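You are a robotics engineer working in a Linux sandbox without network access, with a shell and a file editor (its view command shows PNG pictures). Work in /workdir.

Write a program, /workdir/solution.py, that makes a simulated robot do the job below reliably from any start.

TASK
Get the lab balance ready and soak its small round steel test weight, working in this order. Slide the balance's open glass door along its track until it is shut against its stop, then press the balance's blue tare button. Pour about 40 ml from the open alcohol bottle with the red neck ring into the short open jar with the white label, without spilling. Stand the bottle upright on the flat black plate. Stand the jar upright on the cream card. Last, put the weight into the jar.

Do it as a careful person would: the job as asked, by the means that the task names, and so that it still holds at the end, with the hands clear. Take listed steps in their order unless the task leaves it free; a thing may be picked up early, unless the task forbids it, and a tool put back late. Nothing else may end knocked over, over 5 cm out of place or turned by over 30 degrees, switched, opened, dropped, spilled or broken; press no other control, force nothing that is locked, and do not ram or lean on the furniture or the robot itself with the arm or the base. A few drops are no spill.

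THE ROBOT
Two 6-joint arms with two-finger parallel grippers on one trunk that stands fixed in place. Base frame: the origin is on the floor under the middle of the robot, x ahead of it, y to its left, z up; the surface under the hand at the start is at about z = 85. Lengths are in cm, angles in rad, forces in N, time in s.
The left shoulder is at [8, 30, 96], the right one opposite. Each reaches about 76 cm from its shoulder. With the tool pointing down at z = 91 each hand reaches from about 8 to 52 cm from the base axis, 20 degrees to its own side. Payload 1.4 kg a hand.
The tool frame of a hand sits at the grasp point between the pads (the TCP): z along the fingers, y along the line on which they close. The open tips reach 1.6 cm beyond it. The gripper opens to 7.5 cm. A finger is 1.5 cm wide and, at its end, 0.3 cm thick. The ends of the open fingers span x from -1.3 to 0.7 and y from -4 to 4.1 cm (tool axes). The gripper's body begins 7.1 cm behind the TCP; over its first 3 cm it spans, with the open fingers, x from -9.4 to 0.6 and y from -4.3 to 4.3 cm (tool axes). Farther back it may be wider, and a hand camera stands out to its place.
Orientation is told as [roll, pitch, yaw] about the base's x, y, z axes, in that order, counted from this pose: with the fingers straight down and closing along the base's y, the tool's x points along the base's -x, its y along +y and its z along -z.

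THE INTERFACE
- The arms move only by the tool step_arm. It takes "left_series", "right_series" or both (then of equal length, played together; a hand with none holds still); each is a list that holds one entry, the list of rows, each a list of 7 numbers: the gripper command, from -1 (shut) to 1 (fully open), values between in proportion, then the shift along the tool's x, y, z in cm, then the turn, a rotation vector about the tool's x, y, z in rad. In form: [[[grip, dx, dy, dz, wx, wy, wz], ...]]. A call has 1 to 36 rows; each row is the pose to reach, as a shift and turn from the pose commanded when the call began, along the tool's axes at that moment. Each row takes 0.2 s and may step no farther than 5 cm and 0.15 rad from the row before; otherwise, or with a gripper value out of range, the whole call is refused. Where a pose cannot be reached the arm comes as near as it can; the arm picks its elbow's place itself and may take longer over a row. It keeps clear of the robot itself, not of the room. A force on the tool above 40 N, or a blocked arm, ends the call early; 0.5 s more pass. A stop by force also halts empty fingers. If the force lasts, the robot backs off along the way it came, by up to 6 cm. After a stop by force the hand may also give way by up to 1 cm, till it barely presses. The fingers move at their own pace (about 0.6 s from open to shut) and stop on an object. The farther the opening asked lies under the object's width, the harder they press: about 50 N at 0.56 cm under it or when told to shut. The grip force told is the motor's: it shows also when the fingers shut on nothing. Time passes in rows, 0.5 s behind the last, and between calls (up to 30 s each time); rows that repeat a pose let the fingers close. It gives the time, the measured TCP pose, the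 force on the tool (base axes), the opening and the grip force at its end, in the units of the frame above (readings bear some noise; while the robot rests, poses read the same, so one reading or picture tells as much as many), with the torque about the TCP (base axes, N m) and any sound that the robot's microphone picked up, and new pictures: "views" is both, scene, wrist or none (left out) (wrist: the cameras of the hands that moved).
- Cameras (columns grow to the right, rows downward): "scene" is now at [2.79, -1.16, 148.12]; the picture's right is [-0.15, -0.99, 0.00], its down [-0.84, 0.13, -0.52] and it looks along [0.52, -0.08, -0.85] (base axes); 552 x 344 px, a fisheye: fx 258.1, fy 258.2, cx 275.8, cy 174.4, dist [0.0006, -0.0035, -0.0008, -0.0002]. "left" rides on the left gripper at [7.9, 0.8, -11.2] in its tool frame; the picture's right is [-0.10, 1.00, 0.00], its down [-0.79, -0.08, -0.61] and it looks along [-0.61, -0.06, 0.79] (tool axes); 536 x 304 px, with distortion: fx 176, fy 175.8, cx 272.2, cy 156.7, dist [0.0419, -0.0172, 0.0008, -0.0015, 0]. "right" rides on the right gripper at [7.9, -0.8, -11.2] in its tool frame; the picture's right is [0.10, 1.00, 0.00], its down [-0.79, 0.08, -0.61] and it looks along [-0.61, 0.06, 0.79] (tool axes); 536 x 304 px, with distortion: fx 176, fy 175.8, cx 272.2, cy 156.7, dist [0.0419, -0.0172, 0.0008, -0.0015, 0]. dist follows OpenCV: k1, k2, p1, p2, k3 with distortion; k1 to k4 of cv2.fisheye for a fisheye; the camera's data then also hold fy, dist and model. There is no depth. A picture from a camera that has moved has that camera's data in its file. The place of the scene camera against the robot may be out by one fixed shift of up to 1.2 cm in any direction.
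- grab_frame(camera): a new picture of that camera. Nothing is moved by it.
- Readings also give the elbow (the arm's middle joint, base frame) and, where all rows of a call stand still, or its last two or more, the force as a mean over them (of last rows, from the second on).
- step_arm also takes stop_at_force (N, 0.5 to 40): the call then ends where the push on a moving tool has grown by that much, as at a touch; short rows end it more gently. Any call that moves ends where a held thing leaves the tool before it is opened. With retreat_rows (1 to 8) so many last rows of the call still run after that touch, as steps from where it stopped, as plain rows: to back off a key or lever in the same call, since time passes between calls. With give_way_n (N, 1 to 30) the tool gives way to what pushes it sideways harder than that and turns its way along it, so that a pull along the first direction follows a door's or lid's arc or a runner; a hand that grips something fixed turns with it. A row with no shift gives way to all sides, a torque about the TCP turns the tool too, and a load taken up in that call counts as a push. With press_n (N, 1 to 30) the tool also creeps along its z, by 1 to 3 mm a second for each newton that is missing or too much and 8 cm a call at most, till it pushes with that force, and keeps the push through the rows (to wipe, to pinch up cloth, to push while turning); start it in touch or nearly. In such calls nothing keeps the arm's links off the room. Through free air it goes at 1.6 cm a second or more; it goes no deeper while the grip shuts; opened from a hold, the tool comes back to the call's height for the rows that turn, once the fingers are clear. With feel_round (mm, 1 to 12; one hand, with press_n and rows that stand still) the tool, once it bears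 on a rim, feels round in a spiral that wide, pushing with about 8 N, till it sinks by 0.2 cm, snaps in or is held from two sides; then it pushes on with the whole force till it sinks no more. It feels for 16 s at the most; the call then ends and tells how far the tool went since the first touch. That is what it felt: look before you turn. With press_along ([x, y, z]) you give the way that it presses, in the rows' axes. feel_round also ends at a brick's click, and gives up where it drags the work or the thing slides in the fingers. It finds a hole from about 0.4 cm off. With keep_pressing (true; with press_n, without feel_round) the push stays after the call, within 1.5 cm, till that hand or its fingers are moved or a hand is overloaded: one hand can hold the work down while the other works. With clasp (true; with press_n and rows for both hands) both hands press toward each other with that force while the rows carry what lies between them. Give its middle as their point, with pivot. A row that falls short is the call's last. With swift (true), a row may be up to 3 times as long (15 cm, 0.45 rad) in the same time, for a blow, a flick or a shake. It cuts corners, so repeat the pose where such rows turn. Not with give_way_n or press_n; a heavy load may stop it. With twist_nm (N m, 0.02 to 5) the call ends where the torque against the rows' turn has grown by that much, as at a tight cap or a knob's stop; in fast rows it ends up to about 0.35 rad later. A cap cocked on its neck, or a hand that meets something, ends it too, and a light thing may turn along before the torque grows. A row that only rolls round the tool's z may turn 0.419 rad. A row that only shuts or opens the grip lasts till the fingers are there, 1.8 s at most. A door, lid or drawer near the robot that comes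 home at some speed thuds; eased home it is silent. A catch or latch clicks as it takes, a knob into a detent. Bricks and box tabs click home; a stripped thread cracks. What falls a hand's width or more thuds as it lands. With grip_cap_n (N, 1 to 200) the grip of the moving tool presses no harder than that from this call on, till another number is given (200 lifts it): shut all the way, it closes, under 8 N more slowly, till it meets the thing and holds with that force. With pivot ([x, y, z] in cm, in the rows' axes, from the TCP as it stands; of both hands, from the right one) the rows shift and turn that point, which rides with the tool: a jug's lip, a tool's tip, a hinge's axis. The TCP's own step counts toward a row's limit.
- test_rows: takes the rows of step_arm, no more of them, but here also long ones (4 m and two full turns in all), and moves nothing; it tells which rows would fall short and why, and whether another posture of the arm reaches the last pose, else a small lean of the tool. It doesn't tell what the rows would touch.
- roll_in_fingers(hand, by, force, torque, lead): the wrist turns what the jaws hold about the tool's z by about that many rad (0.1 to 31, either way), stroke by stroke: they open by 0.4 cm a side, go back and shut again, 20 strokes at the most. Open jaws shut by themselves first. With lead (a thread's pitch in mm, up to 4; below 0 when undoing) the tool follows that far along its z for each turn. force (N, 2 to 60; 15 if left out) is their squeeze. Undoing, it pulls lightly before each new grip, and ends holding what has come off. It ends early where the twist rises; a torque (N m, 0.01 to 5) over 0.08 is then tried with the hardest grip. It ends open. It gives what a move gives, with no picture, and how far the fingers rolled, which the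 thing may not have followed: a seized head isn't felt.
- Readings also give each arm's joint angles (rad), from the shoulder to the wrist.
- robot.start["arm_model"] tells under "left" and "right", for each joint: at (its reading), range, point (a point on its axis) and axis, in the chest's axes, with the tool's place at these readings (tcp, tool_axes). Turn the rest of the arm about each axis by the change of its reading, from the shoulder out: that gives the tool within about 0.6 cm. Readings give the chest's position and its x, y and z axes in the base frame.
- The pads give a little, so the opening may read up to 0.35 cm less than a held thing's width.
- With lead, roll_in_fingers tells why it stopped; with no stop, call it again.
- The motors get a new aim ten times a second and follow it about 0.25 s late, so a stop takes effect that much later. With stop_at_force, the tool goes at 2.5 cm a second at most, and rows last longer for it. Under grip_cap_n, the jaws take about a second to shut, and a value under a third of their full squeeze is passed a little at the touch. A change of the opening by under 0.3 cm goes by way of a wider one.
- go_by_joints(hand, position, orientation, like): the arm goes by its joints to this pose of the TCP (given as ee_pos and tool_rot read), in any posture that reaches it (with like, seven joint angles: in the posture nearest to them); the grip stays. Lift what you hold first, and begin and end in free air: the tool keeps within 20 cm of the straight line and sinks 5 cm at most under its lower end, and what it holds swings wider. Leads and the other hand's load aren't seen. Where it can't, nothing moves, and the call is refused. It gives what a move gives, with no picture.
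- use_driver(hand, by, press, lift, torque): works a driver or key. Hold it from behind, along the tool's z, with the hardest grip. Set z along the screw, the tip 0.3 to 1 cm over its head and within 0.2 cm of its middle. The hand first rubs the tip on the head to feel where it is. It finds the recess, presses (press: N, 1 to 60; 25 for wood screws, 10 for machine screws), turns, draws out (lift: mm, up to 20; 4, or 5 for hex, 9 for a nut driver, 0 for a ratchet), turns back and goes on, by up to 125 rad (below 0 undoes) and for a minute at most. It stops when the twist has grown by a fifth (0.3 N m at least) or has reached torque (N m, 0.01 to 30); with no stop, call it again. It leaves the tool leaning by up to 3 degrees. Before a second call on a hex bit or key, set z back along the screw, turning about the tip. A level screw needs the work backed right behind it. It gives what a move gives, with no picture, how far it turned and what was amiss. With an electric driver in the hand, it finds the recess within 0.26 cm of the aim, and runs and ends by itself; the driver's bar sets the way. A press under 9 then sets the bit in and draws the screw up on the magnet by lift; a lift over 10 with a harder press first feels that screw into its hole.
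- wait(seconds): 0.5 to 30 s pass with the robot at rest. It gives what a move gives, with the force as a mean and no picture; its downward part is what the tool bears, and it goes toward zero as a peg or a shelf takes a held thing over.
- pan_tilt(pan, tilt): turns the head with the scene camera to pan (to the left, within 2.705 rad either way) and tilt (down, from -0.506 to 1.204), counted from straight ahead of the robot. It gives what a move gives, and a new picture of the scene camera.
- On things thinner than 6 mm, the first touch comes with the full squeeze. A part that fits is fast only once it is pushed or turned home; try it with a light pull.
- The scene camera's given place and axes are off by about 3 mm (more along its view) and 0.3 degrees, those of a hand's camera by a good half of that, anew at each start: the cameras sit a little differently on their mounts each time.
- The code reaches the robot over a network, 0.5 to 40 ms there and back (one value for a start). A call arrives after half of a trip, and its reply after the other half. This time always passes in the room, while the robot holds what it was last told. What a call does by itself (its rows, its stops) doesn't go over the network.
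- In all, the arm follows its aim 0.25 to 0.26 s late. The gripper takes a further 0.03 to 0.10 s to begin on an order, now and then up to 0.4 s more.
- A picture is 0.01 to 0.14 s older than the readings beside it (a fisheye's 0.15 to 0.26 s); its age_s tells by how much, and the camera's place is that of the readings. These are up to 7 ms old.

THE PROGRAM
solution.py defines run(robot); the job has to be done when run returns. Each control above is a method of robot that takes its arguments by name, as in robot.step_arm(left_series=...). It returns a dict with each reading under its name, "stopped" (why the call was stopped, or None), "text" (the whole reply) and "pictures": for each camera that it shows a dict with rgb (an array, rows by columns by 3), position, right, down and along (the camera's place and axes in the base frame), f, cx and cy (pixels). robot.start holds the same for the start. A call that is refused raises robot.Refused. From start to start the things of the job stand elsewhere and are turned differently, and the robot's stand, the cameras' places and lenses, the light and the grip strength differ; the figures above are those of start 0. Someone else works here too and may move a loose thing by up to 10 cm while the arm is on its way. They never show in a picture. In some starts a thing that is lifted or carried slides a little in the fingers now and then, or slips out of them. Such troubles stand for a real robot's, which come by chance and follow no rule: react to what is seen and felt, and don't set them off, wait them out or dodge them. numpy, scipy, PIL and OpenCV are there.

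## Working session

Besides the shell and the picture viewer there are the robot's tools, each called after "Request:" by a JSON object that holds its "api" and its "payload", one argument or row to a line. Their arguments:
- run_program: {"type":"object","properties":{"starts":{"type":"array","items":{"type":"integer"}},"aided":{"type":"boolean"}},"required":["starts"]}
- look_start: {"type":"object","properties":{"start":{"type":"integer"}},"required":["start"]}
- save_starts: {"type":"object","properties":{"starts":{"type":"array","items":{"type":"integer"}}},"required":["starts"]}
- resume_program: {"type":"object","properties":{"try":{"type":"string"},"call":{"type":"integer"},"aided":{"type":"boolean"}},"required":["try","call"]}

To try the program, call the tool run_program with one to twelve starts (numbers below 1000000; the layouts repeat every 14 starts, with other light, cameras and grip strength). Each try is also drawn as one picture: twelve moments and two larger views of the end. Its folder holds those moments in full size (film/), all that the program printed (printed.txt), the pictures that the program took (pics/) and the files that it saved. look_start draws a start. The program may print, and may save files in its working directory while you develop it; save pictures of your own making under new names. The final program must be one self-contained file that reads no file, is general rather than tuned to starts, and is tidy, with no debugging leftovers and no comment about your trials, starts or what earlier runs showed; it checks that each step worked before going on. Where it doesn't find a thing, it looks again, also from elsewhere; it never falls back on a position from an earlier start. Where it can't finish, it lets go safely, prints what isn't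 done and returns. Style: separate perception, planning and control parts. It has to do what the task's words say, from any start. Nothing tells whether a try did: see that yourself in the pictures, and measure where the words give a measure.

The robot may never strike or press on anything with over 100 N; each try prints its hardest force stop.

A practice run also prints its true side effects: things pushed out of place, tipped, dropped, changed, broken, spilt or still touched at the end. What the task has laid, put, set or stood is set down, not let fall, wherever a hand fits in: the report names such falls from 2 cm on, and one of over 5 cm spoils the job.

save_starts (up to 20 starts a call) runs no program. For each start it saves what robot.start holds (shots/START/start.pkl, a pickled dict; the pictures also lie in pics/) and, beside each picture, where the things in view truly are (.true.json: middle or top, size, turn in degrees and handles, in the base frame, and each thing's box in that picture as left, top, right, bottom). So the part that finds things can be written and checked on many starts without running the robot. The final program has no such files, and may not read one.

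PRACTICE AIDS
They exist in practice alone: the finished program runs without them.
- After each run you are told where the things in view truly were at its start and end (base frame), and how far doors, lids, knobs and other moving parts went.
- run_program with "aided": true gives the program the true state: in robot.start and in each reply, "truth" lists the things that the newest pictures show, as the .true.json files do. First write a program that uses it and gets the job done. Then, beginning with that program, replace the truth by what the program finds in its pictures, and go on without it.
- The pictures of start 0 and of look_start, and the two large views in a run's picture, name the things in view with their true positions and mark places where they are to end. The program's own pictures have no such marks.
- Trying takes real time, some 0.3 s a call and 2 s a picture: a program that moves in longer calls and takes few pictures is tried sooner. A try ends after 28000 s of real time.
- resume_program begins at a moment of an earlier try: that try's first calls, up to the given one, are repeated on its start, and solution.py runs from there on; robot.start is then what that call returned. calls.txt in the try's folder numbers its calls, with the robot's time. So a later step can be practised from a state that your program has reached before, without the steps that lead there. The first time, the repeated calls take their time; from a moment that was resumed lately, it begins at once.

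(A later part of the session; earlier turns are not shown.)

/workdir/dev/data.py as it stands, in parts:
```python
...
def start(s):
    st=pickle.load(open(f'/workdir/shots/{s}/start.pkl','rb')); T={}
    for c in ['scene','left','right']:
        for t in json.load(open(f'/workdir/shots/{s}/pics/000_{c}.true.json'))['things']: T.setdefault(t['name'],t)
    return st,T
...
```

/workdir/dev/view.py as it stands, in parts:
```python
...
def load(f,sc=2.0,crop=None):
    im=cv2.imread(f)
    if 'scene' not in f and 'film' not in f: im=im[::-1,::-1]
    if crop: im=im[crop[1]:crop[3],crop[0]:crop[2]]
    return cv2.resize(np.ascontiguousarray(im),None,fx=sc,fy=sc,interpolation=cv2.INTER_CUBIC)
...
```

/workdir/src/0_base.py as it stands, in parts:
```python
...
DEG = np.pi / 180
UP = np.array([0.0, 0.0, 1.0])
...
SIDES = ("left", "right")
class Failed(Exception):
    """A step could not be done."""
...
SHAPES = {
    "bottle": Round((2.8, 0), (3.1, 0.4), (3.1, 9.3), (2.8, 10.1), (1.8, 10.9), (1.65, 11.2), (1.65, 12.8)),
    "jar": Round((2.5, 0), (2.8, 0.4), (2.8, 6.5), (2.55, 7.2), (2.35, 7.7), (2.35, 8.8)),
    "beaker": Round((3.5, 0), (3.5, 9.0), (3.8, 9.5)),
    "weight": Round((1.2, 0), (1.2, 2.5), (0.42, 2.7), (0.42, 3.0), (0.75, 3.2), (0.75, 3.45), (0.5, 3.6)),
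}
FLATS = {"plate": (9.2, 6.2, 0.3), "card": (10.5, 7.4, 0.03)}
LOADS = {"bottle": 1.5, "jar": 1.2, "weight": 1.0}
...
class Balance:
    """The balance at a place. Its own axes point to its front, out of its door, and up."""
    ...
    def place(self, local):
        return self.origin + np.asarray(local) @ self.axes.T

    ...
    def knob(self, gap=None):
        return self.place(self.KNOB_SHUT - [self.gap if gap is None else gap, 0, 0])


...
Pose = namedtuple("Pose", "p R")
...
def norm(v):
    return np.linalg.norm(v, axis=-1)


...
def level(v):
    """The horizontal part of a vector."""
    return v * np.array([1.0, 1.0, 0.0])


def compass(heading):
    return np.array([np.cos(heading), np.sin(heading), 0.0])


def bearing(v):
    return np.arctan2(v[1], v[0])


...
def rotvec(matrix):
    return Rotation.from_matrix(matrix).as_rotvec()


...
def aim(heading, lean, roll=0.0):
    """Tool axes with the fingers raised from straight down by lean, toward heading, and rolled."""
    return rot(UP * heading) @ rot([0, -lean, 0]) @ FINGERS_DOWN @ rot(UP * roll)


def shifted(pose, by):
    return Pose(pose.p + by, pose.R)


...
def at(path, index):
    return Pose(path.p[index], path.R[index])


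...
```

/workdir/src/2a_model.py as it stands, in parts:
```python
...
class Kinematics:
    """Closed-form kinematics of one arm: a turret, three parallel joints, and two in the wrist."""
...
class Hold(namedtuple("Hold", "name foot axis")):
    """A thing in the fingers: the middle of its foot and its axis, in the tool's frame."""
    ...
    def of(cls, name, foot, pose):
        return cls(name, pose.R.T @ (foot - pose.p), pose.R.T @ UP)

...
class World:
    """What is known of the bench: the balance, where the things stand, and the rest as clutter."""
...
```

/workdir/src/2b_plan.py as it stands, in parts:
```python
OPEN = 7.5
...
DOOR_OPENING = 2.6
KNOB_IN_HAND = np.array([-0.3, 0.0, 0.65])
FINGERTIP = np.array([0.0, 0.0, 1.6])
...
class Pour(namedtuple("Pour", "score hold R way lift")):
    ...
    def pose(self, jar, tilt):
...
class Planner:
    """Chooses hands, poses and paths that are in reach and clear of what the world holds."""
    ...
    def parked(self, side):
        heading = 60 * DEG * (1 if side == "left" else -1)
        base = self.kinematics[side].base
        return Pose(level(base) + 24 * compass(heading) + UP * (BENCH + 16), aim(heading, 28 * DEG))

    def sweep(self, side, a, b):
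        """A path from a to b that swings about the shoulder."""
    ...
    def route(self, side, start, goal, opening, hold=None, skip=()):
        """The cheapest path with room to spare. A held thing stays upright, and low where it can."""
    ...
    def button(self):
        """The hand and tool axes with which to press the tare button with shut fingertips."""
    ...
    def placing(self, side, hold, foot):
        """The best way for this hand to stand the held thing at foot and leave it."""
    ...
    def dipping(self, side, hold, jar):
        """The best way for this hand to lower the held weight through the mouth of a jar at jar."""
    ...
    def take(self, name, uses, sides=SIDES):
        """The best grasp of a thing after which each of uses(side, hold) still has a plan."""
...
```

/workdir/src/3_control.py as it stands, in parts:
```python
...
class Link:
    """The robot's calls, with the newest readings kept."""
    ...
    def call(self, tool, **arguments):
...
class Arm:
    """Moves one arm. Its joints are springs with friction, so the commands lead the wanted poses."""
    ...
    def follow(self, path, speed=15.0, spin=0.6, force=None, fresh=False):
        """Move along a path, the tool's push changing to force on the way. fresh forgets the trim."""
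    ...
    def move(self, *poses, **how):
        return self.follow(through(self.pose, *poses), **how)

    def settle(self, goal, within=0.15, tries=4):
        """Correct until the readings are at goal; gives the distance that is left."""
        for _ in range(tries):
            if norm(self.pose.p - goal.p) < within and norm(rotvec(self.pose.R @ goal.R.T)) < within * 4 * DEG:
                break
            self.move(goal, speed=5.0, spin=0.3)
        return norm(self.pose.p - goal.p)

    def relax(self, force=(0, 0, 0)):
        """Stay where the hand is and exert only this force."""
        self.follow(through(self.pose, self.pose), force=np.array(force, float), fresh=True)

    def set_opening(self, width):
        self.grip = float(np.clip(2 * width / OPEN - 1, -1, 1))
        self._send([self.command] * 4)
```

View /workdir/start0/pics/000_scene.png

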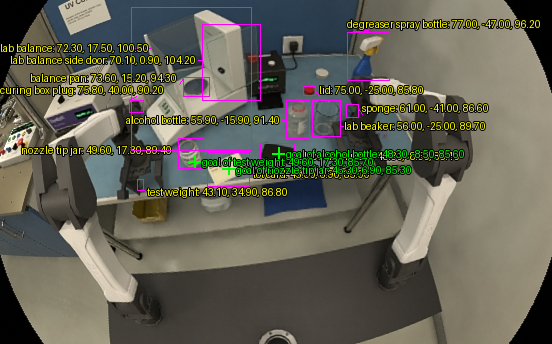

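```bash
cd /workdir; cat shots/0/pics/000_scene.true.json | python3 -c "
import json,sys
d=json.load(sys.stdin)
for k,v in d.items():
    if k!='things': print(k,v)
for t in d['things']: print(t)
"; cat runs/006*/printed.txt | tail -30; ls runs/*
```

```text
time_s 0.0
{'name': 'lab balance side door', 'centre': [70.1, 0.9, 104.2], 'handles': [[65.9, 4.8, 104.7]], 'moves': 'slides', 'axis': [0.5, -0.87, 0.0], 'now': 10.8, 'shut_open': [0.0, 10.8], 'box': [202, 24, 260, 100]}
{'name': 'alcohol bottle', 'centre': [55.9, -15.9, 91.4], 'size': [6.2, 6.2, 12.8], 'yaw': 14.0, 'tilt': 0, 'foot_top_z': [85.0, 97.8], 'box': [286, 100, 309, 138]}
{'name': 'nozzle tip jar', 'centre': [49.6, 17.3, 89.4], 'size': [5.6, 5.6, 8.8], 'yaw': -38.0, 'tilt': 0, 'foot_top_z': [85.0, 93.8], 'box': [178, 138, 203, 168]}
{'name': 'black shim plate', 'centre': [48.3, -8.5, 85.1], 'size': [9.2, 6.2, 0.3], 'yaw': -114.0, 'tilt': 0, 'foot_top_z': [85.0, 85.3], 'box': [260, 143, 294, 165]}
{'name': 'lot card', 'centre': [45.3, 6.9, 85.0], 'size': [10.5, 7.4, 0.0], 'yaw': -70.0, 'tilt': 0, 'foot_top_z': [85.0, 85.0], 'box': [207, 152, 249, 186]}
{'name': 'test weight', 'centre': [43.1, 34.9, 86.8], 'size': [2.4, 2.4, 3.6], 'yaw': 108.0, 'tilt': 0, 'foot_top_z': [85.0, 88.6], 'box': [137, 179, 143, 190]}
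{'name': 'lab beaker', 'centre': [56.0, -25.0, 89.7], 'size': [7.5, 7.1, 9.5], 'yaw': -90.0, 'tilt': 0, 'foot_top_z': [85.0, 94.5], 'box': [312, 100, 340, 136]}
{'name': 'nozzle tip', 'centre': [50.0, -46.0, 86.5], 'size': [0.9, 0.9, 3.1], 'yaw': -90.0, 'tilt': 0, 'foot_top_z': [85.0, 88.1]}
{'name': 'sponge', 'centre': [61.0, -41.0, 86.6], 'corners': [[64.7, -44.9, 85.3], [63.2, -36.1, 85.3], [57.3, -37.1, 85.3], [58.8, -45.9, 86.7]], 'top_z': 88.2, 'box': [346, 104, 358, 117]}
{'name': 'curing box cord', 'centre': [70.8, 44.4, 85.8], 'corners': [[74.8, 40.1, 85.1], [72.5, 50.4, 87.1], [66.7, 45.7, 85.3], [69.2, 41.7, 85.7]], 'top_z': 88.0}
{'name': 'lid', 'centre': [75.0, -25.0, 85.8], 'size': [4.0, 4.0, 1.6], 'yaw': -90.0, 'tilt': 0, 'foot_top_z': [85.0, 86.6], 'box': [303, 86, 315, 95]}
{'name': 'curing box plug', 'centre': [75.8, 40.0, 90.2], 'size': [3.6, 4.0, 4.3], 'yaw': -90.0, 'tilt': 89, 'foot_top_z': [88.2, 92.3], 'box': [129, 100, 143, 112]}
{'name': 'balance pan', 'centre': [73.6, 15.2, 94.3], 'size': [9.0, 9.0, 1.6], 'yaw': -150.0, 'tilt': 0, 'foot_top_z': [93.5, 95.1], 'box': [183, 77, 209, 96]}
{'name': 'lab balance', 'centre': [72.3, 17.5, 100.5], 'size': [21.0, 33.0, 31.0], 'yaw': -150.0, 'tilt': 0, 'foot_top_z': [85.0, 116.0], 'box': [131, 7, 251, 150]}
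{'name': 'degreaser spray bottle', 'centre': [77.0, -47.0, 96.2], 'size': [9.9, 5.2, 22.5], 'yaw': 110.0, 'tilt': 0, 'foot_top_z': [85.0, 107.5], 'box': [347, 32, 389, 80]}
{'name': 'pre-inked stamp', 'centre': [50.0, 70.0, 88.7], 'size': [6.0, 2.9, 7.5], 'yaw': -90.0, 'tilt': 0, 'foot_top_z': [85.0, 92.5]}
tilt55 right t=36.5 cmd [54.78 11.67 96.59] err [-0.19 -0.42 -1.1 ] [-1.3  2.2  0.2] F [-4.9, -6.7, -1.1] open 6.15 50.4
   55.0 [0.27 0.2  0.24] ([54.0, 11.2, 95.4], 54) ([49.6, 17.4, 89.4], 0) []
   54.9 []
tilt62 right t=42.0 cmd [54.4  11.6  96.85] err [ 0.   -0.19 -0.57] [-0.4  1.3  0.3] F [2.3, 2.6, 0.2] open 6.15 50.1
   62.0 [0.19 0.19 0.51] ([53.8, 11.4, 96.1], 61) ([49.6, 17.4, 89.4], 0) []
   62.0 []
tilt66 right t=46.9 cmd [54.29 11.33 96.92] err [ 0.06 -0.24 -0.6 ] [-0.6  1.3  0.2] F [-2.1, -3.9, 0.8] open 6.15 49.3
   66.1 [ 0.09 -0.05  0.07] ([53.8, 11.0, 96.2], 65) ([49.6, 17.4, 89.4], 0) []
   66.1 []
tilt70 right t=51.9 cmd [54.25 11.32 97.33] err [ 0.07 -0.15 -0.44] [-0.5  1.4  0.5] F [0.6, -0.4, 0.9] open 6.15 49.9
   69.9 [0.02 0.08 0.15] ([53.8, 11.1, 96.7], 69) ([49.6, 17.4, 89.4], 0) []
   69.9 []
tilt73 right t=56.6 cmd [54.24 11.22 97.65] err [ 0.08 -0.14 -0.49] [-0.5  1.2  0.3] F [-1.0, -1.4, -1.3] open 6.15 49.8
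   73.1 [0.01 0.01 0.06] ([53.8, 11.0, 97.0], 72) ([49.6, 17.4, 89.4], 0) []
   73.1 []
tilt76 right t=61.3 cmd [54.27 11.17 98.01] err [ 0.07 -0.21 -0.67] [-0.8  1.3  0.1] F [-1.1, -2.7, 1.0] open 6.15 50.1
   76.2 [ 0.02 -0.1  -0.13] ([53.8, 10.8, 97.2], 75) ([49.6, 17.4, 89.4], 0) []
   76.2 []
tilt79 right t=66.1 cmd [54.25 11.26 98.53] err [ 0.1  -0.24 -0.77] [-0.7  1.6  0.1] F [-4.4, -5.6, 1.1] open 6.15 49.7
   78.8 [ 0.04 -0.05 -0.08] ([53.8, 10.9, 97.6], 78) ([49.6, 17.4, 89.4], 0) []
   78.8 []
tilt82 right t=70.8 cmd [54.21 11.31 98.97] err [ 0.14 -0.24 -0.35] [-0.5  1.   0.1] F [-1.2, -4.7, 1.1] open 6.15 49.4
   82.2 [ 0.06 -0.03  0.42] ([53.8, 10.9, 98.4], 81) ([49.6, 17.4, 89.4], 0) []
   82.2 []
tilt45 right t=77.3 cmd [54.41 10.98 95.12] err [-0.16  0.11 -1.51] [-1.1  0.7 -0. ] F [3.2, 6.2, -2.6] open 6.13 49.7
   45.6 [-0.29  0.34 -1.14] ([53.5, 11.4, 93.5], 45) ([49.4, 18.7, 89.4], 0) []
   45.7 []
tilt0 right t=84.5 cmd [54.56 10.86 95.74] err [-0.27 -0.15 -1.95] [-2.2  1.6  0.2] F [6.0, 5.1, -2.0] open 6.13 49.9
   1.3 [-0.11 -0.23 -0.42] ([53.7, 11.1, 93.8], 2) ([49.4, 18.7, 89.4], 0) []
   1.3 []
runs/002_start1:
pics

runs/003_start0:
calls.txt
film
film.png
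log.pkl
pics
printed.txt
solution.py

runs/004_start0:
calls.txt
film
film.png
log.pkl
pics
printed.txt
solution.py

runs/005_start0:
calls.txt
film
film.png
log.pkl
pics
printed.txt
solution.py

runs/006_start0:
calls.txt
film
film.png
log.pkl
pics
printed.txt
solution.py

runs/007_start12:
calls.txt
film
film.png
log.pkl
pics
printed.txt
solution.py
```

```bash
cd /workdir; df -h . | tail -1; python3 - <<'E'
import pickle
L=pickle.load(open('runs/006_start0/log.pkl','rb'))
r=L[10][1]
print(r.keys())
print(r['text'])
print(L[0][1]['text'][:1500])
E
cat dev/e5.py; cat runs/007*/printed.txt
```

```text
/dev/vda        252G  1.5G   80G   2% /
dict_keys(['stopped', 'text', 'time', 'left_ee_pos', 'left_tool_rot', 'left_ft_force', 'left_moment', 'left_opening', 'left_grip_force', 'left_joint angles', 'left_elbow', 'right_ee_pos', 'right_tool_rot', 'right_ft_force', 'right_moment', 'right_opening', 'right_grip_force', 'right_joint angles', 'right_elbow', "right joints allow a turn about the tool's z of", 'chest position', 'chest axes', 'head pan, tilt', 'truth', 'pictures'])
time: 19.7
left_ee_pos: [49.94, 30.21, 91.2]
left_tool_rot: [0.017, -0.946, -1.316]
left_ft_force: [-3.9, -1.6, 0.3]
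left_moment: [0.07, -0.01, 0.01]
left_opening: 7.49
left_grip_force: 0.1
left_joint angles: [-0.257, 0.625, 0.0, 1.407, 1.082, 0.625, -1.548]
left_elbow: [23.09, 34.44, 117.42]
right_ee_pos: [56.08, -15.88, 96.65]
right_tool_rot: [-0.012, -1.045, 0.289]
right_ft_force: [0.1, -1.9, -3.6]
right_moment: [0.03, 0.01, 0.02]
right_opening: 6.15
right_grip_force: 49.6
right_joint angles: [0.274, 0.3, 0.0, 1.864, -0.068, 1.569, -0.007]
right_elbow: [15.46, -27.04, 120.97]
right joints allow a turn about the tool's z of: [2.094, -2.094]
chest position: [-0.0, 0.0, 96.03]
chest axes: [[1.0, 0.0, 0.0], [0.0, 1.0, 0.0], [0.0, 0.0, 1.0]]
head pan, tilt: [0.099, 0.85]
time: 0.0
left_ee_pos: [39.76, 29.88, 88.37]
left_tool_rot: [-0.002, 0.0, -0.01]
left_ft_force: [0.8, 0.4, 0.5]
left_moment: [0.01, -0.01, -0.03]
left_opening: 7.49
left_grip_force: 0.1
left_joint angles: [0.003, 0.469, 0.0, 1.628, 1.044, 1.569, -0.007]
left_elbow: [20.09, 29.79, 119.64]
right_ee_pos: [39.73, -30.06, 88.44]
right_tool_rot: [0.009, 0.0, 0.0]
right_ft_force: [-0.3, 0.4, -0.4]
right_moment: [0.02, 0.0, 0.0]
right_opening: 7.52
right_grip_force: 0.0
right_joint angles: [-0.005, 0.468, 0.0, 1.628, 1.044, 1.562, -0.005]
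right_elbow: [19.96, -30.06, 119.71]
chest position: [-0.0, 0.0, 96.03]
chest axes: [[1.0, 0.0, 0.0], [0.0, 1.0, 0.0], [0.0, 0.0, 1.0]]
head pan, tilt: [-0.155, 1.019]
def run(robot):
    b = Bot(robot)
    try:
        D = np.radians
        A = np.array
        r = b.play({'left': b.rows('left', [(A([39.7, 30, 98.]), aim(0, 0.1)), (A([36, 14, 106.]), aim(D(-85), D(60)))]),
                    'right': b.rows('right', [(A([39.7, -30, 98.]), aim(0, 0.1)), (A([44, -14, 100.]), aim(D(0), D(50)))])}, 'side', views='both')
        b.go('right', ([44, -6, 101.], aim(0, D(50))), tag='side2', views='both'); b.shot('left', 'side2')
        b.go('right', ([44, -6, 101.], aim(0, D(50))), grip=-1, hold=4, tag='shut', views='wrist'); b.shot('left', 'shut')
        b.go('right', ([44, -6, 101.], aim(0, D(50))), grip=-0.6, hold=4, tag='part', views='wrist')
        b.go('right', ([44, -10, 104.], aim(0, D(70), D(80))), grip=1, tag='rolled', views='both'); b.shot('left', 'rolled')
        b.go('right', ([44, -10, 104.], aim(0, D(70), D(-80))), grip=1, tag='rolled2', views='both'); b.shot('left', 'rolled2')
        b.go('right', ([38, -6, 104.], aim(D(75), D(70), D(0))), grip=1, tag='front', views='both'); b.shot('left', 'front')
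    finally:
        b.save()
side left t=4.5 cmd [ 36.  14. 106.] err [-0.1   0.2  -0.14] [ 0.4 -0.3  0.6] F [-4.6, -1.2, -3.4] open 7.5 0.0
side right t=4.5 cmd [ 44. -14. 100.] err [ 0.02 -0.06 -0.13] [-0.3  0.7  0.1] F [3.5, 0.8, 1.3] open 7.52 0.1
side2 right t=5.6 cmd [ 44.  -6. 101.] err [-0.05 -0.05  0.04] [ 0.3 -0.1  0. ] F [-4.3, -5.3, -2.5] open 7.52 0.1
shut right t=7.6 cmd [ 44.  -6. 101.] err [-0.04 -0.07  0.06] [ 0.2 -0.2 -0. ] F [-1.5, -2.2, -0.3] open 0.04 39.3
part right t=9.4 cmd [ 44.  -6. 101.] err [-0.05 -0.05  0.06] [ 0.3 -0.2  0. ] F [-0.2, -0.1, -0.9] open 1.48 0.1
rolled right t=12.3 cmd [ 44. -10. 104.] err [ 0.03  0.21 -0.29] [-0.6  0.6  0.7] F [0.3, -1.2, 0.2] open 7.5 0.0
rolled2 right t=17.9 cmd [ 44. -10. 104.] err [ 0.11 -0.06  0.36] [ 0.6 -0.2  0.1] F [-0.5, -2.5, -0.7] open 7.5 0.0
front right t=21.2 cmd [ 38.  -6. 104.] err [-0.05  0.06  0.32] [-0.1 -0.6  0.2] F [2.9, -0.2, 2.7] open 7.5 0.1
```

```bash
cd /workdir; cat > dev/logwrap.py <<'E'


# ---- dev logging
import pickle as _pickle, traceback as _tb, time as _time
LOG = []
TAG = ['']
def tag(t):
    TAG[0] = t
def say(*a):
    print(*[np.round(x, 2) if isinstance(x, (np.ndarray, float)) else x for x in a])
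_call = Link.call
def _logged(self, tool, **arguments):
    reply = _call(self, tool, **arguments)
    LOG.append((TAG[0], _pack(reply), {'tool': tool, 'args': arguments}))
    extra = [l for l in reply.get('text', '').split('\n') if l and not l.startswith(('left', 'right', 'time', 'chest', 'head pan', 'truth'))]
    if extra or reply.get('stopped'): print('   [%d %s]' % (len(LOG), TAG[0]), reply.get('stopped'), [e[:200] for e in extra])
    return reply
def _pack(reply):
    r = dict(reply)
    r['pictures'] = {k: dict(p, rgb=None, png=cv2.imencode('.png', p['rgb'])[1]) for k, p in (reply.get('pictures') or {}).items()}
    return r
Link.call = _logged
_run = run
def run(robot):
    LOG.clear(); LOG.append(('start', _pack(robot.start), None)); t = _time.process_time()
    try:
        _run(robot)
    except Exception:
        print(_tb.format_exc())
    finally:
        print('calls', len(LOG) - 1, 'cpu %.1f' % (_time.process_time() - t))
        _pickle.dump(LOG, open('log.pkl', 'wb'))
E
cat > dev/job1.py <<'E'
NAMES={'bottle':'alcohol bottle','jar':'nozzle tip jar','beaker':'lab beaker','weight':'test weight','plate':'black shim plate','card':'lot card'}

class Job:
    def __init__(self, robot):
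        self.link = Link(robot)
        chest = np.array(robot.start["chest position"])
        kinematics = {side: Kinematics(robot.start["arm_model"][side], chest) for side in SIDES}
        self.arms = {side: Arm(self.link, side, kinematics[side]) for side in SIDES}
        self.world = World()
        self.planner = Planner(self.world, kinematics)
        self.T = {}

    def look(self, camera, t):
        tag(t)
        r = self.link.call('grab_frame', camera=camera)
        self.digest(r)

    def digest(self, r):
        for t in r.get('truth', []):
            self.T[t['name']] = t
        held = [a.hold.name for a in self.arms.values() if a.hold]
        for k, n in NAMES.items():
            if n in self.T and k not in held:
                new = np.r_[self.T[n]['centre'][:2], 85. if k in FLATS else self.T[n]['foot_top_z'][0]]
                if k == 'plate': new[2] = 85.3
                if k in self.world.places and norm(new - self.world.places[k]) > 0.3: say('  MOVED', k, self.world.places[k], new, TAG[0])
                self.world.places[k] = new
        if 'lab balance side door' in self.T:
            d = self.T['lab balance side door']; a = np.array(d['axis'][:2]); ang = np.arctan2(-a[1], -a[0])
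            F = compass(ang); S = np.cross(UP, F)
            o = np.array(d['handles'][0]) + F * (7.8 - (10.8 - d['now'])) - S * 11.89
            self.world.balance = Balance(o[0], o[1], ang, d['now'])

    def travel(self, arm, goal, skip=()):
        path = self.planner.route(arm.side, arm.pose, goal, arm.opening, arm.hold, skip)
        ok = arm.follow(path, 8.0 if arm.hold else 18.0, 0.45 if arm.hold else 0.7)
        say('  travel', ok, TAG[0], arm.pose.p - goal.p, rotvec(arm.pose.R @ goal.R.T) / DEG, 'n', len(path.p), 'zmax', path.p[:, 2].max())

    def park(self, arm):
        goal = self.planner.parked(arm.side)
        tag('park')
        if norm(arm.pose.p - goal.p) > 3:
            self.travel(arm, goal)

    def choose(self, side):
        for s, arm in self.arms.items():
            if s != side: self.park(arm)
        return self.arms[side]

    def clear(self):
        for arm in self.arms.values():
            up = Pose(level(arm.pose.p) + UP * 97.5, arm.pose.R)
            back = Pose(level(arm.pose.p) + [-10, 0, 101], aim(0, 28 * DEG))
            arm.move(up, back, speed=18.0)
            arm.follow(self.planner.sweep(arm.side, arm.pose, self.planner.parked(arm.side)), 18.0)
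        tag('survey0'); self.look('scene', 'survey0')
        for pan, tilt in ((0.45, 0.85), (-0.35, 0.85), (0.05, 0.85)):
            tag('survey'); self.digest(self.link.call('pan_tilt', pan=pan, tilt=tilt))

    def door(self):
        plan = self.planner.door(); b = self.world.balance
        arm = self.choose(plan.side); R = plan.R
        along, out = b.axes[:, 0], b.axes[:, 1]
        say('DOOR', plan.side, plan.score, bearing(R[:, 2]) / DEG, b.yaw / DEG, np.arccos(-R[2, 2]) / DEG)
        grip = Pose(b.knob() - R @ KNOB_IN_HAND, R)
        tag('door'); self.travel(arm, shifted(grip, 6 * out)); arm.set_opening(DOOR_OPENING)
        self.look(arm.side, 'knob6')
        arm.move(shifted(grip, 3 * out), speed=6.0); say(arm.settle(shifted(grip, 3 * out)))
        self.look(arm.side, 'knob3')
        arm.move(grip, speed=4.0); say(arm.settle(grip, tries=2))
        self.look(arm.side, 'knob0')
        end = Pose(b.knob(0) - R @ KNOB_IN_HAND + 0.6 * along, R)
        tag('slide')
        arm.move(shifted(end, -2.0 * along), speed=5.0)
        self.look(arm.side, 'knobmid'); say('  mid', (arm.pose.p - end.p) @ b.axes, self.world.balance.gap, self.link.readings[arm.side + '_ft_force'])
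        for f in (1.0, 2.0, 3.5, 5.0):
            arm.move(end, speed=2.0, force=f * along, fresh=True)
            self.look(arm.side, 'knobend'); say('  push', f, (arm.pose.p - end.p) @ b.axes, rotvec(arm.pose.R @ R.T) / DEG, self.world.balance.gap, np.array(self.link.readings[arm.side + '_ft_force']) @ b.axes, self.world.balance.origin - b.origin)
        arm.move(shifted(end, -0.6 * along), speed=2.0, force=np.zeros(3), fresh=True)
        self.look(arm.side, 'knobfree'); say('  free', (arm.pose.p - end.p) @ b.axes, self.world.balance.gap)
        arm.move(shifted(end, 6 * out - 0.6 * along), speed=6.0)
        self.look(arm.side, 'knobaway'); self.look('scene', 'doorshut'); say('  gap', self.world.balance.gap)

    def tare(self):
        plan = self.planner.button(); b = self.world.balance
        arm = self.choose(plan.side); R = plan.R
        say('TARE', plan.side, plan.score, bearing(R[:, 2]) / DEG, np.arccos(-R[2, 2]) / DEG, np.arcsin(R[2, 1]) / DEG)
        n = b.axes @ Balance.PANEL_NORMAL
        touch = Pose(b.place(Balance.BUTTON) - R @ FINGERTIP, R)
        tag('tare'); arm.set_opening(3.0); self.travel(arm, shifted(touch, 4 * n))
        self.look(arm.side, 'button4')
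        arm.move(shifted(touch, 1.8 * n), speed=5.0); arm.settle(shifted(touch, 1.8 * n))
        self.look(arm.side, 'button2'); arm.set_opening(0.0)
        self.look(arm.side, 'button2shut')
        for f in (0.5, 2.0, 3.5, 5.0):
            arm.move(shifted(touch, -0.2 * n), speed=2.0, force=-f * n, fresh=True)
            self.look(arm.side, 'press'); d = arm.pose.p - touch.p
            say('  press', f, 'depth', d @ n, 'off', (d - n * (d @ n)) @ b.axes, np.array(self.link.readings[arm.side + '_ft_force']) @ n, self.T.get('lab balance tare button'))
        arm.move(shifted(touch, 0.3 * n), speed=2.0, force=np.zeros(3), fresh=True)
        arm.move(shifted(touch, 4 * n), speed=6.0)
        self.look(arm.side, 'pressed')

    def pick(self, name, uses):
        for attempt in range(3):
            self.look('scene', 'before ' + name)
            foot = self.world.places[name].copy()
            g = self.planner.take(name, uses); arm = self.choose(g.side)
            say('PICK', name, g.side, g.score, bearing(g.pose.R[:, 2]) / DEG, np.arccos(-g.pose.R[2, 2]) / DEG)
            tag('to ' + name); arm.set_opening(g.opening); self.travel(arm, g.near); arm.settle(g.near, 0.3, 1)
            self.look(arm.side, name + ' near'); self.look('scene', name + ' near')
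            if norm(self.world.places[name] - foot) > 0.3: continue
            mid = Pose((g.near.p + g.pose.p) / 2, g.pose.R)
            arm.move(mid, speed=6.0); arm.settle(mid, 0.2, 1)
            self.look(arm.side, name + ' mid')
            if norm(self.world.places[name] - foot) > 0.3:
                arm.move(g.near, speed=6.0); continue
            arm.move(g.pose, speed=5.0); say('  left', arm.settle(g.pose))
            self.look(arm.side, name + ' at')
            before = arm.pose
            arm.set_opening(0.0)
            self.look(arm.side, name + ' shut')
            say('  opening', arm.opening, 'hand moved', arm.pose.p - before.p, rotvec(arm.pose.R @ before.R.T) / DEG, self.T[NAMES[name]]['tilt'])
            if arm.opening < 0.5:
                arm.set_opening(g.opening); arm.move(g.near, speed=6.0); continue
            hold = Hold.of(name, foot, arm.pose)
            arm.hold = hold._replace(foot=hold.foot * [1, 0, 1]); del self.world.places[name]
            up = shifted(arm.pose, 2 * UP)
            arm.move(up, speed=4.0, force=UP * LOADS[name]); say('  lifted', arm.pose.p - up.p, rotvec(arm.pose.R @ up.R.T) / DEG)
            arm.settle(up, 0.3, 2)
            self.look(arm.side, name + ' held'); self.compare(arm)
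            return arm
        raise Failed('pick')

    def compare(self, arm):
        t = self.T[NAMES[arm.hold.name]]; h = arm.hold
        c = arm.pose.p + arm.pose.R @ (h.foot + h.axis * SHAPES[h.name].height / 2)
        say('   true-read', np.array(t['centre']) - c, 'tilt', t['tilt'], np.arccos((arm.pose.R @ h.axis)[2]) / DEG, 'open', arm.opening, 't', self.link.readings['time'])

    def put(self, arm, on):
        name = arm.hold.name
        for attempt in range(3):
            self.look('scene', 'before ' + on)
            foot = self.world.places[on].copy()
            plan = self.planner.placing(arm.side, arm.hold, foot)
            tag('to ' + on); self.travel(arm, plan.above); arm.settle(plan.above, 0.25, 2)
            self.look(arm.side, 'above ' + on); self.look('scene', 'above ' + on); self.compare(arm)
            if norm(self.world.places[on] - foot) < 0.3: break
        arm.move(shifted(plan.pose, 0.5 * UP), speed=3.0)
        arm.move(shifted(plan.pose, -0.4 * UP), speed=2.0, force=np.zeros(3))
        self.look(arm.side, 'down ' + on); self.compare(arm); say('  down', arm.pose.p - plan.pose.p, self.T[NAMES[name]]['foot_top_z'])
        before = arm.pose
        arm.set_opening(OPEN); arm.hold = None; self.world.places[name] = foot
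        self.look(arm.side, 'released ' + on); say('  hand moved', arm.pose.p - before.p, rotvec(arm.pose.R @ before.R.T) / DEG)
        arm.move(plan.away, speed=5.0, fresh=True)
        self.look(arm.side, 'left ' + on)

    def pour(self, arm):
        for attempt in range(3):
            self.look('scene', 'before pour')
            jar = self.world.places['jar'].copy()
            plan = self.planner.pour(arm.side, arm.hold, jar)
            say('POUR', plan.score, bearing(plan.R[:, 2]) / DEG, bearing(plan.way) / DEG, plan.lift)
            tag('to pour'); self.travel(arm, plan.pose(jar, 0.0)); arm.settle(plan.pose(jar, 0.0), 0.3, 2)
            self.look(arm.side, 'tilt0'); self.look('scene', 'tilt0'); self.compare(arm)
            if norm(self.world.places['jar'] - jar) < 0.3: break
        now = 0
        for t in (35, 60, 72, 76, 78, 80, 82, 84):
            tag('tilt%d' % t)
            path = plan.pose(jar, np.linspace(now, t, 12) * DEG); path.p[0], path.R[0] = arm.pose
            arm.follow(path, 5.0, 0.35); goal = at(path, -1)
            e = arm.pose.p - goal.p
            if t <= 72: arm.settle(goal, 0.2, 2)
            self.look(arm.side, 'tilt%d' % t); say('  tilt', t, e, arm.pose.p - goal.p, rotvec(arm.pose.R @ goal.R.T) / DEG); self.compare(arm); now = t
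        for k in range(3):
            self.link.call('wait', seconds=1.5); self.look(arm.side, 'hold%d' % k)
        self.look('scene', 'hold')
        for t in (65, 35, 0):
            tag('back%d' % t)
            path = plan.pose(jar + UP * (0.0 if t == 0 else 0.4), np.linspace(now, t, 12) * DEG); path.p[0], path.R[0] = arm.pose
            arm.follow(path, 6.0, 0.5, force=UP * 1.2); goal = at(path, -1); now = t
            self.look(arm.side, 'back%d' % t); say('  back', t, arm.pose.p - goal.p); self.compare(arm)

    def soak(self, arm):
        for attempt in range(3):
            self.look('scene', 'before dip')
            jar = self.world.places['jar'].copy()
            plan = self.planner.dipping(arm.side, arm.hold, jar)
            tag('to dip'); self.travel(arm, plan.above); arm.settle(plan.above, 0.15, 3)
            self.look(arm.side, 'above jar'); self.look('scene', 'above jar'); self.compare(arm)
            if norm(self.world.places['jar'] - jar) < 0.3: break
        for d in (1.2, 3.5, 6.0):
            goal = shifted(plan.above, -d * UP)
            arm.move(goal, speed=3.0); arm.settle(goal, 0.15, 1)
            self.look(arm.side, 'dip%.0f' % d); say('  dip', d, arm.pose.p - goal.p, self.T['test weight']['foot_top_z']); self.compare(arm)
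        arm.relax()
        before = arm.pose
        arm.set_opening(2.2); arm.hold = None
        self.look(arm.side, 'dropped'); say('  hand moved', arm.pose.p - before.p)
        arm.move(shifted(before, 5 * UP), speed=4.0)
        self.look(arm.side, 'out')
        self.world.places.pop('weight', None)

    def run(self):
        P, W = self.planner, self.world
        self.clear()
        self.door()
        self.tare()
        arm = self.pick('bottle', [lambda s, h: P.placing(s, h, W.places['plate']), lambda s, h: P.pour(s, h, W.places['jar'])])
        self.pour(arm)
        self.put(arm, 'plate')
        arm = self.pick('jar', [lambda s, h: P.placing(s, h, W.places['card'])])
        self.put(arm, 'card')
        arm = self.pick('weight', [lambda s, h: P.dipping(s, h, W.places['jar'])])
        self.soak(arm)
        for arm in self.arms.values(): self.park(arm)
        self.look('scene', 'end')


def run(robot):
    Job(robot).run()
E
cat src/0_base.py src/2a_model.py src/2b_plan.py src/3_control.py dev/job1.py dev/logwrap.py > solution.py; python3 -c "import solution"
```

```text
(no output)
```

Request:
{"api": "run_program", "payload": {
  "starts": [0],
  "aided": true
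}}

```text
start 0: the program ran to its end; ended at 199 s after 181 calls; force stops 0; side effects: test weight is still touched; tip jar is still touched; picture: runs/008_start0/film.png
truly, at the start (base frame, cm): lab balance side door middle [70.1, 0.9, 104.2], slid to 10.8 (shut 0.0, open 10.8); alcohol bottle middle [55.9, -15.9, 91.4], turned 14.0 degrees; nozzle tip jar middle [49.6, 17.3, 89.4], turned -38.0 degrees; black shim plate middle [48.3, -8.5, 85.1], turned -114.0 degrees; lot card middle [45.3, 6.9, 85.0], turned -70.0 degrees; test weight middle [43.1, 34.9, 86.8], turned 108.0 degrees; lab beaker middle [56.0, -25.0, 89.7], turned -90.0 degrees; nozzle tip middle [50.0, -46.0, 86.5], turned -90.0 degrees; sponge middle [61.0, -41.0, 86.6]; curing box cord middle [70.8, 44.4, 85.8]; lid middle [75.0, -25.0, 85.8], turned -90.0 degrees; curing box plug middle [75.8, 40.0, 90.2], turned -90.0 degrees; balance pan middle [73.6, 15.2, 94.3], turned -150.0 degrees; lab balance middle [72.3, 17.5, 100.5], turned -150.0 degrees; degreaser spray bottle middle [77.0, -47.0, 96.2], turned 110.0 degrees; pre-inked stamp middle [50.0, 70.0, 88.7], turned -90.0 degrees
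truly, at the end (base frame, cm): lab balance side door middle [64.8, 10.2, 104.2], slid to 0.0 (shut 0.0, open 10.8); lab balance tare button middle [62.4, 22.6, 91.1], slid to -0.0 (shut 0.0, open 0.2); alcohol bottle middle [49.2, -8.7, 91.7], turned 37.0 degrees; nozzle tip jar middle [18.8, 49.5, 96.0], turned 35.0 degrees; black shim plate middle [48.3, -8.5, 85.1], turned -114.0 degrees; lot card middle [45.3, 6.9, 85.0], turned -70.0 degrees; test weight middle [19.0, 49.8, 98.1], turned 159.0 degrees; nozzle tip middle [50.0, -46.0, 86.5], turned -90.0 degrees; nozzle tip middle [50.0, -43.0, 86.5], turned -90.0 degrees; nozzle tip middle [50.0, -40.0, 86.5], turned -90.0 degrees; nozzle tip middle [50.0, -37.0, 86.5], turned -90.0 degrees; pre-inked stamp middle [50.0, 70.0, 88.7], turned -90.0 degrees
truly, parts that move: lab balance side door slides from 0 (shut) to 108 (open) mm: 108 at the start, -0 to 108 on the way, 0 at the end; white print button slides from 0 (shut) to 4 (open) mm: -0 at the start, -0 to -0 on the way, -0 at the end; printer power switch turns from 0 (shut) to 90 (open) degrees: 90 at the start, 90 to 90 on the way, 90 at the end; lab balance tare button slides from 0 (shut) to 2 (open) mm: -0 at the start, -0 to 0.5 on the way, -0 at the end; curing box drawer slides from 0 (shut) to 160 (open) mm: 0 at the start, 0 to 0 on the way, 0 at the end
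[129 jar at] None ['taken']
   [131 jar shut] None ['taken']
  MOVED jar [49.6 17.3 85. ] [49.7 17.6 85. ] jar shut
  opening 5.49 hand moved [0.06 0.03 0.05] [ 0.03 -0.01 -0.07] 0
  lifted [ 0.17 -0.16  0.4 ] [-0.04 -0.77  0.01]
   [134 jar held] None ['taken']
   true-read [ 0.04  0.18 -0.02] tilt 0 0.23 open 5.49 t 152.2
   [135 before card] None ['taken']
  travel True to card [-0.04  0.09 -0.22] [0.23 0.46 0.18] n 15 zmax 91.78
   [137 above card] None ['taken']
   [138 above card] None ['taken']
   true-read [ 0.04  0.61 -0.08] tilt 1 0.52 open 5.48 t 154.9
   [141 down card] None ['taken']
   true-read [0.02 0.4  0.06] tilt 0 0.92 open 5.48 t 158.1
  down [0.18 0.01 0.04] [85.0, 93.9]
   [143 released card] None ['taken']
  MOVED jar [45.3  6.9 85. ] [45.6  7.3 85. ] released card
  hand moved [-0.12  0.07 -0.36] [0.26 0.45 0.11]
   [145 left card] None ['taken']
   [146 before weight] None ['taken']
PICK weight left 5.0 7.52 30.0
  travel True to weight [-0.14 -0.14 -0.19] [-0.42  0.56 -0.62] n 23 zmax 93.31
   [149 weight near] None ['taken']
   [150 weight near] None ['taken']
   [153 weight mid] None ['taken']
  left 0.1
   [156 weight at] None ['taken']
   [158 weight shut] None ['taken']
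  opening 2.24 hand moved [ 0.   -0.01  0.02] [ 0.1   0.01 -0.06] 0
  lifted [-0.03  0.03  0.02] [-0.01  0.11  0.11]
   [160 weight held] None ['taken']
   true-read [-0.05 -0.15 -0.02] tilt 0 0.11 open 2.24 t 174.8
   [161 before dip] None ['taken']
  travel True to dip [-0.11 -0.09 -0.17] [-0.03  0.15 -0.34] n 34 zmax 101.48
   [166 above jar] None ['taken']
   [167 above jar] None ['taken']
   true-read [-0.16  0.56  0.  ] tilt 1 0.41 open 2.24 t 183.3
   [170 dip1] None ['taken']
  dip 1.2 [-0.02 -0.05  0.02] [94.2, 97.8]
   true-read [-0.18  0.64 -0.02] tilt 1 0.16 open 2.24 t 185.5
   [172 dip4] None ['taken']
  dip 3.5 [0.01 0.01 0.04] [91.9, 95.5]
   true-read [-0.21  0.49 -0.04] tilt 1 0.1 open 2.24 t 187.3
   [175 dip6] None ['taken']
  MOVED jar [45.6  7.3 85. ] [45.5  7.7 85. ] dip6
  dip 6.0 [ 0.39 -0.15  0.37] [89.8, 93.4]
   true-read [-0.24  0.48  0.02] tilt 1 1.21 open 2.24 t 190.0
   [178 dropped] None ['taken']
  hand moved [-0.09 -0.07  0.02]
   [180 out] None ['taken']
  MOVED jar [45.5  7.8 85. ] [44.9  8.2 89.2] out
  MOVED weight [45.6  7.6 89.5] [45.1  8.  93.8] out
  travel True park [-0.02 -0.37 -0.07] [-0.68  0.4  -0.53] n 51 zmax 101.0
   [182 end] None ['taken']
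  MOVED jar [44.9  8.2 89.2] [18.8 49.5 91.4] end
calls 181 cpu 12.2
```

```bash
cd /workdir; grep -v "'taken'" runs/008*/printed.txt; sed -i "s/'head pan', 'truth'/'head pan', 'truth', 'taken'/" dev/logwrap.py
```

```text
DOOR right 4.5 29.89 119.89 78.0
  travel True door [ 0.01 -0.12  0.05] [-0.16 -0.   -0.25] n 71 zmax 104.54
0.08
0.65
  mid [-2.27  0.17  0.49] 1.79 [-6.6, -5.7, -2.0]
   [23 knobmid] None ['heard: thud']
  push 1.0 [-0.35  0.02  0.35] [ 0.1  -0.38 -0.48] -0.0 [-4.41 10.38 -0.3 ] [0.06 0.1  0.  ]
  push 2.0 [-0.26  0.04  0.35] [ 0.12 -0.3  -0.37] -0.0 [-4.93  9.29 -0.6 ] [0.06 0.1  0.  ]
  push 3.5 [-0.16  0.04  0.41] [ 0.05 -0.08 -0.26] -0.0 [-5.81  4.14 -0.4 ] [0.06 0.1  0.  ]
  push 5.0 [-0.04  0.01  0.38] [ 0.25 -0.43 -0.21] -0.0 [-5.97  3.66  1.5 ] [0.06 0.1  0.  ]
  free [-0.83 -0.07  0.05] -0.0
  gap 0.0
  travel True park [-0.14  0.14  0.14] [-0.19 -0.51 -0.37] n 80 zmax 104.03
TARE left 4.95 -52.41 45.0 0.0
  travel True tare [-0.09  0.08 -0.04] [0.19 0.25 0.25] n 48 zmax 100.79
  press 0.5 depth 0.1 off [ 0.07  0.19 -0.03] 5.57 {'name': 'lab balance tare button', 'centre': [62.4, 22.6, 91.1], 'handles': [[62.4, 22.6, 91.2]], 'moves': 'slides', 'axis': [0.19, -0.33, -0.93], 'now': 0.05, 'shut_open': [0.0, 0.2]}
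  press 2.0 depth 0.06 off [ 0.07  0.21 -0.03] 8.02 {'name': 'lab balance tare button', 'centre': [62.4, 22.6, 91.1], 'handles': [[62.4, 22.6, 91.2]], 'moves': 'slides', 'axis': [0.19, -0.33, -0.93], 'now': 0.05, 'shut_open': [0.0, 0.2]}
  press 3.5 depth 0.02 off [ 0.09  0.26 -0.04] 8.33 {'name': 'lab balance tare button', 'centre': [62.4, 22.6, 91.1], 'handles': [[62.4, 22.6, 91.2]], 'moves': 'slides', 'axis': [0.19, -0.33, -0.93], 'now': 0.05, 'shut_open': [0.0, 0.2]}
  press 5.0 depth -0.01 off [ 0.1   0.28 -0.04] 6.06 {'name': 'lab balance tare button', 'centre': [62.4, 22.6, 91.1], 'handles': [[62.4, 22.6, 91.2]], 'moves': 'slides', 'axis': [0.19, -0.33, -0.93], 'now': 0.05, 'shut_open': [0.0, 0.2]}
PICK bottle left 4.47 -66.61 68.0
  travel True to bottle [-0.07 -0.11  0.08] [-0.1  -0.23 -0.29] n 46 zmax 97.0
  left 0.07
  MOVED bottle [ 55.9 -15.9  85. ] [ 56.4 -15.8  84.9] bottle shut
  opening 6.0 hand moved [ 0.01 -0.14  0.09] [0.   0.   0.29] 3
  lifted [-0.15  0.16 -0.96] [0.75 0.98 0.34]
   true-read [ 0.57  0.15 -0.1 ] tilt 3 0.43 open 6.0 t 84.3
POUR 2.5 -16.3 -61.24 2.8
  travel True to pour [-0.06 -0.12 -0.29] [ 0.35  0.43 -0.33] n 47 zmax 94.52
   true-read [ 0.97 -0.22  0.08] tilt 2 0.23 open 6.01 t 95.6
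  tilt 35 [-0.13 -0.11 -0.25] [0.09 0.1  0.08] [0.22 0.16 0.39]
   true-read [ 1.08 -0.42 -0.3 ] tilt 34 35.27 open 6.01 t 99.2
  tilt 60 [-0.11 -0.09 -0.17] [-0.2   0.01 -0.11] [ 0.08  0.53 -0.03]
   true-read [ 1.09 -0.32 -0.66] tilt 59 60.33 open 6.01 t 103.1
  tilt 72 [-0.04 -0.07 -0.14] [-0.04 -0.07 -0.14] [-0.36  0.53 -0.05]
   true-read [ 1.13 -0.21 -0.87] tilt 70 71.94 open 6.01 t 104.7
  tilt 76 [-0.1  -0.01 -0.03] [-0.1  -0.01 -0.03] [-0.    0.14  0.09]
   true-read [ 1.2  -0.18 -0.96] tilt 74 76.06 open 6.01 t 106.1
  tilt 78 [-0.04  0.06 -0.01] [-0.04  0.06 -0.01] [ 0.37  0.36 -0.11]
   true-read [ 1.14 -0.16 -0.98] tilt 77 78.5 open 6.01 t 106.9
  tilt 80 [-0.09  0.03 -0.11] [-0.09  0.03 -0.11] [ 0.08  0.2  -0.14]
   true-read [ 1.19 -0.12 -0.96] tilt 79 80.16 open 6.01 t 107.7
  tilt 82 [-0.04  0.03  0.07] [-0.04  0.03  0.07] [-0.01 -0.17  0.17]
   true-read [ 1.23 -0.11 -1.06] tilt 80 81.91 open 6.01 t 108.5
  tilt 84 [0.03 0.02 0.04] [0.03 0.02 0.04] [-0.1   0.03  0.  ]
   true-read [ 1.15 -0.08 -1.07] tilt 82 83.93 open 6.01 t 109.3
  back 65 [ 0.12 -0.02 -0.01]
   true-read [ 1.13 -0.54 -0.78] tilt 64 65.19 open 6.01 t 117.3
  back 35 [-0.02  0.01  0.09]
   true-read [ 0.98 -0.63 -0.31] tilt 34 35.25 open 6.01 t 119.5
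  back 0 [-0.2  -0.02 -0.31]
   true-read [ 0.98 -0.31  0.21] tilt 2 0.29 open 6.01 t 121.9
  travel True to plate [-0.08  0.04 -0.13] [ 0.26 -0.16 -0.12] n 40 zmax 94.72
   true-read [ 0.98  0.15 -0.07] tilt 1 0.31 open 5.99 t 130.7
   true-read [ 0.92  0.11 -0.01] tilt 2 0.84 open 5.99 t 134.0
  down [ 0.08 -0.1   0.01] [85.2, 98.3]
  MOVED bottle [48.3 -8.5 85.3] [49.2 -8.7 85.3] released plate
  hand moved [-0.05 -0.04 -0.02] [-0.06  0.05  0.02]
PICK jar left 5.0 -16.24 58.0
  travel True to jar [-0.08  0.09 -0.15] [ 0.63  0.07 -0.14] n 28 zmax 97.0
  left 0.08
  MOVED jar [49.6 17.3 85. ] [49.7 17.6 85. ] jar shut
  opening 5.49 hand moved [0.06 0.03 0.05] [ 0.03 -0.01 -0.07] 0
  lifted [ 0.17 -0.16  0.4 ] [-0.04 -0.77  0.01]
   true-read [ 0.04  0.18 -0.02] tilt 0 0.23 open 5.49 t 152.2
  travel True to card [-0.04  0.09 -0.22] [0.23 0.46 0.18] n 15 zmax 91.78
   true-read [ 0.04  0.61 -0.08] tilt 1 0.52 open 5.48 t 154.9
   true-read [0.02 0.4  0.06] tilt 0 0.92 open 5.48 t 158.1
  down [0.18 0.01 0.04] [85.0, 93.9]
  MOVED jar [45.3  6.9 85. ] [45.6  7.3 85. ] released card
  hand moved [-0.12  0.07 -0.36] [0.26 0.45 0.11]
PICK weight left 5.0 7.52 30.0
  travel True to weight [-0.14 -0.14 -0.19] [-0.42  0.56 -0.62] n 23 zmax 93.31
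  left 0.1
  opening 2.24 hand moved [ 0.   -0.01  0.02] [ 0.1   0.01 -0.06] 0
  lifted [-0.03  0.03  0.02] [-0.01  0.11  0.11]
   true-read [-0.05 -0.15 -0.02] tilt 0 0.11 open 2.24 t 174.8
  travel True to dip [-0.11 -0.09 -0.17] [-0.03  0.15 -0.34] n 34 zmax 101.48
   true-read [-0.16  0.56  0.  ] tilt 1 0.41 open 2.24 t 183.3
  dip 1.2 [-0.02 -0.05  0.02] [94.2, 97.8]
   true-read [-0.18  0.64 -0.02] tilt 1 0.16 open 2.24 t 185.5
  dip 3.5 [0.01 0.01 0.04] [91.9, 95.5]
   true-read [-0.21  0.49 -0.04] tilt 1 0.1 open 2.24 t 187.3
  MOVED jar [45.6  7.3 85. ] [45.5  7.7 85. ] dip6
  dip 6.0 [ 0.39 -0.15  0.37] [89.8, 93.4]
   true-read [-0.24  0.48  0.02] tilt 1 1.21 open 2.24 t 190.0
  hand moved [-0.09 -0.07  0.02]
  MOVED jar [45.5  7.8 85. ] [44.9  8.2 89.2] out
  MOVED weight [45.6  7.6 89.5] [45.1  8.  93.8] out
  travel True park [-0.02 -0.37 -0.07] [-0.68  0.4  -0.53] n 51 zmax 101.0
  MOVED jar [44.9  8.2 89.2] [18.8 49.5 91.4] end
calls 181 cpu 12.2
```

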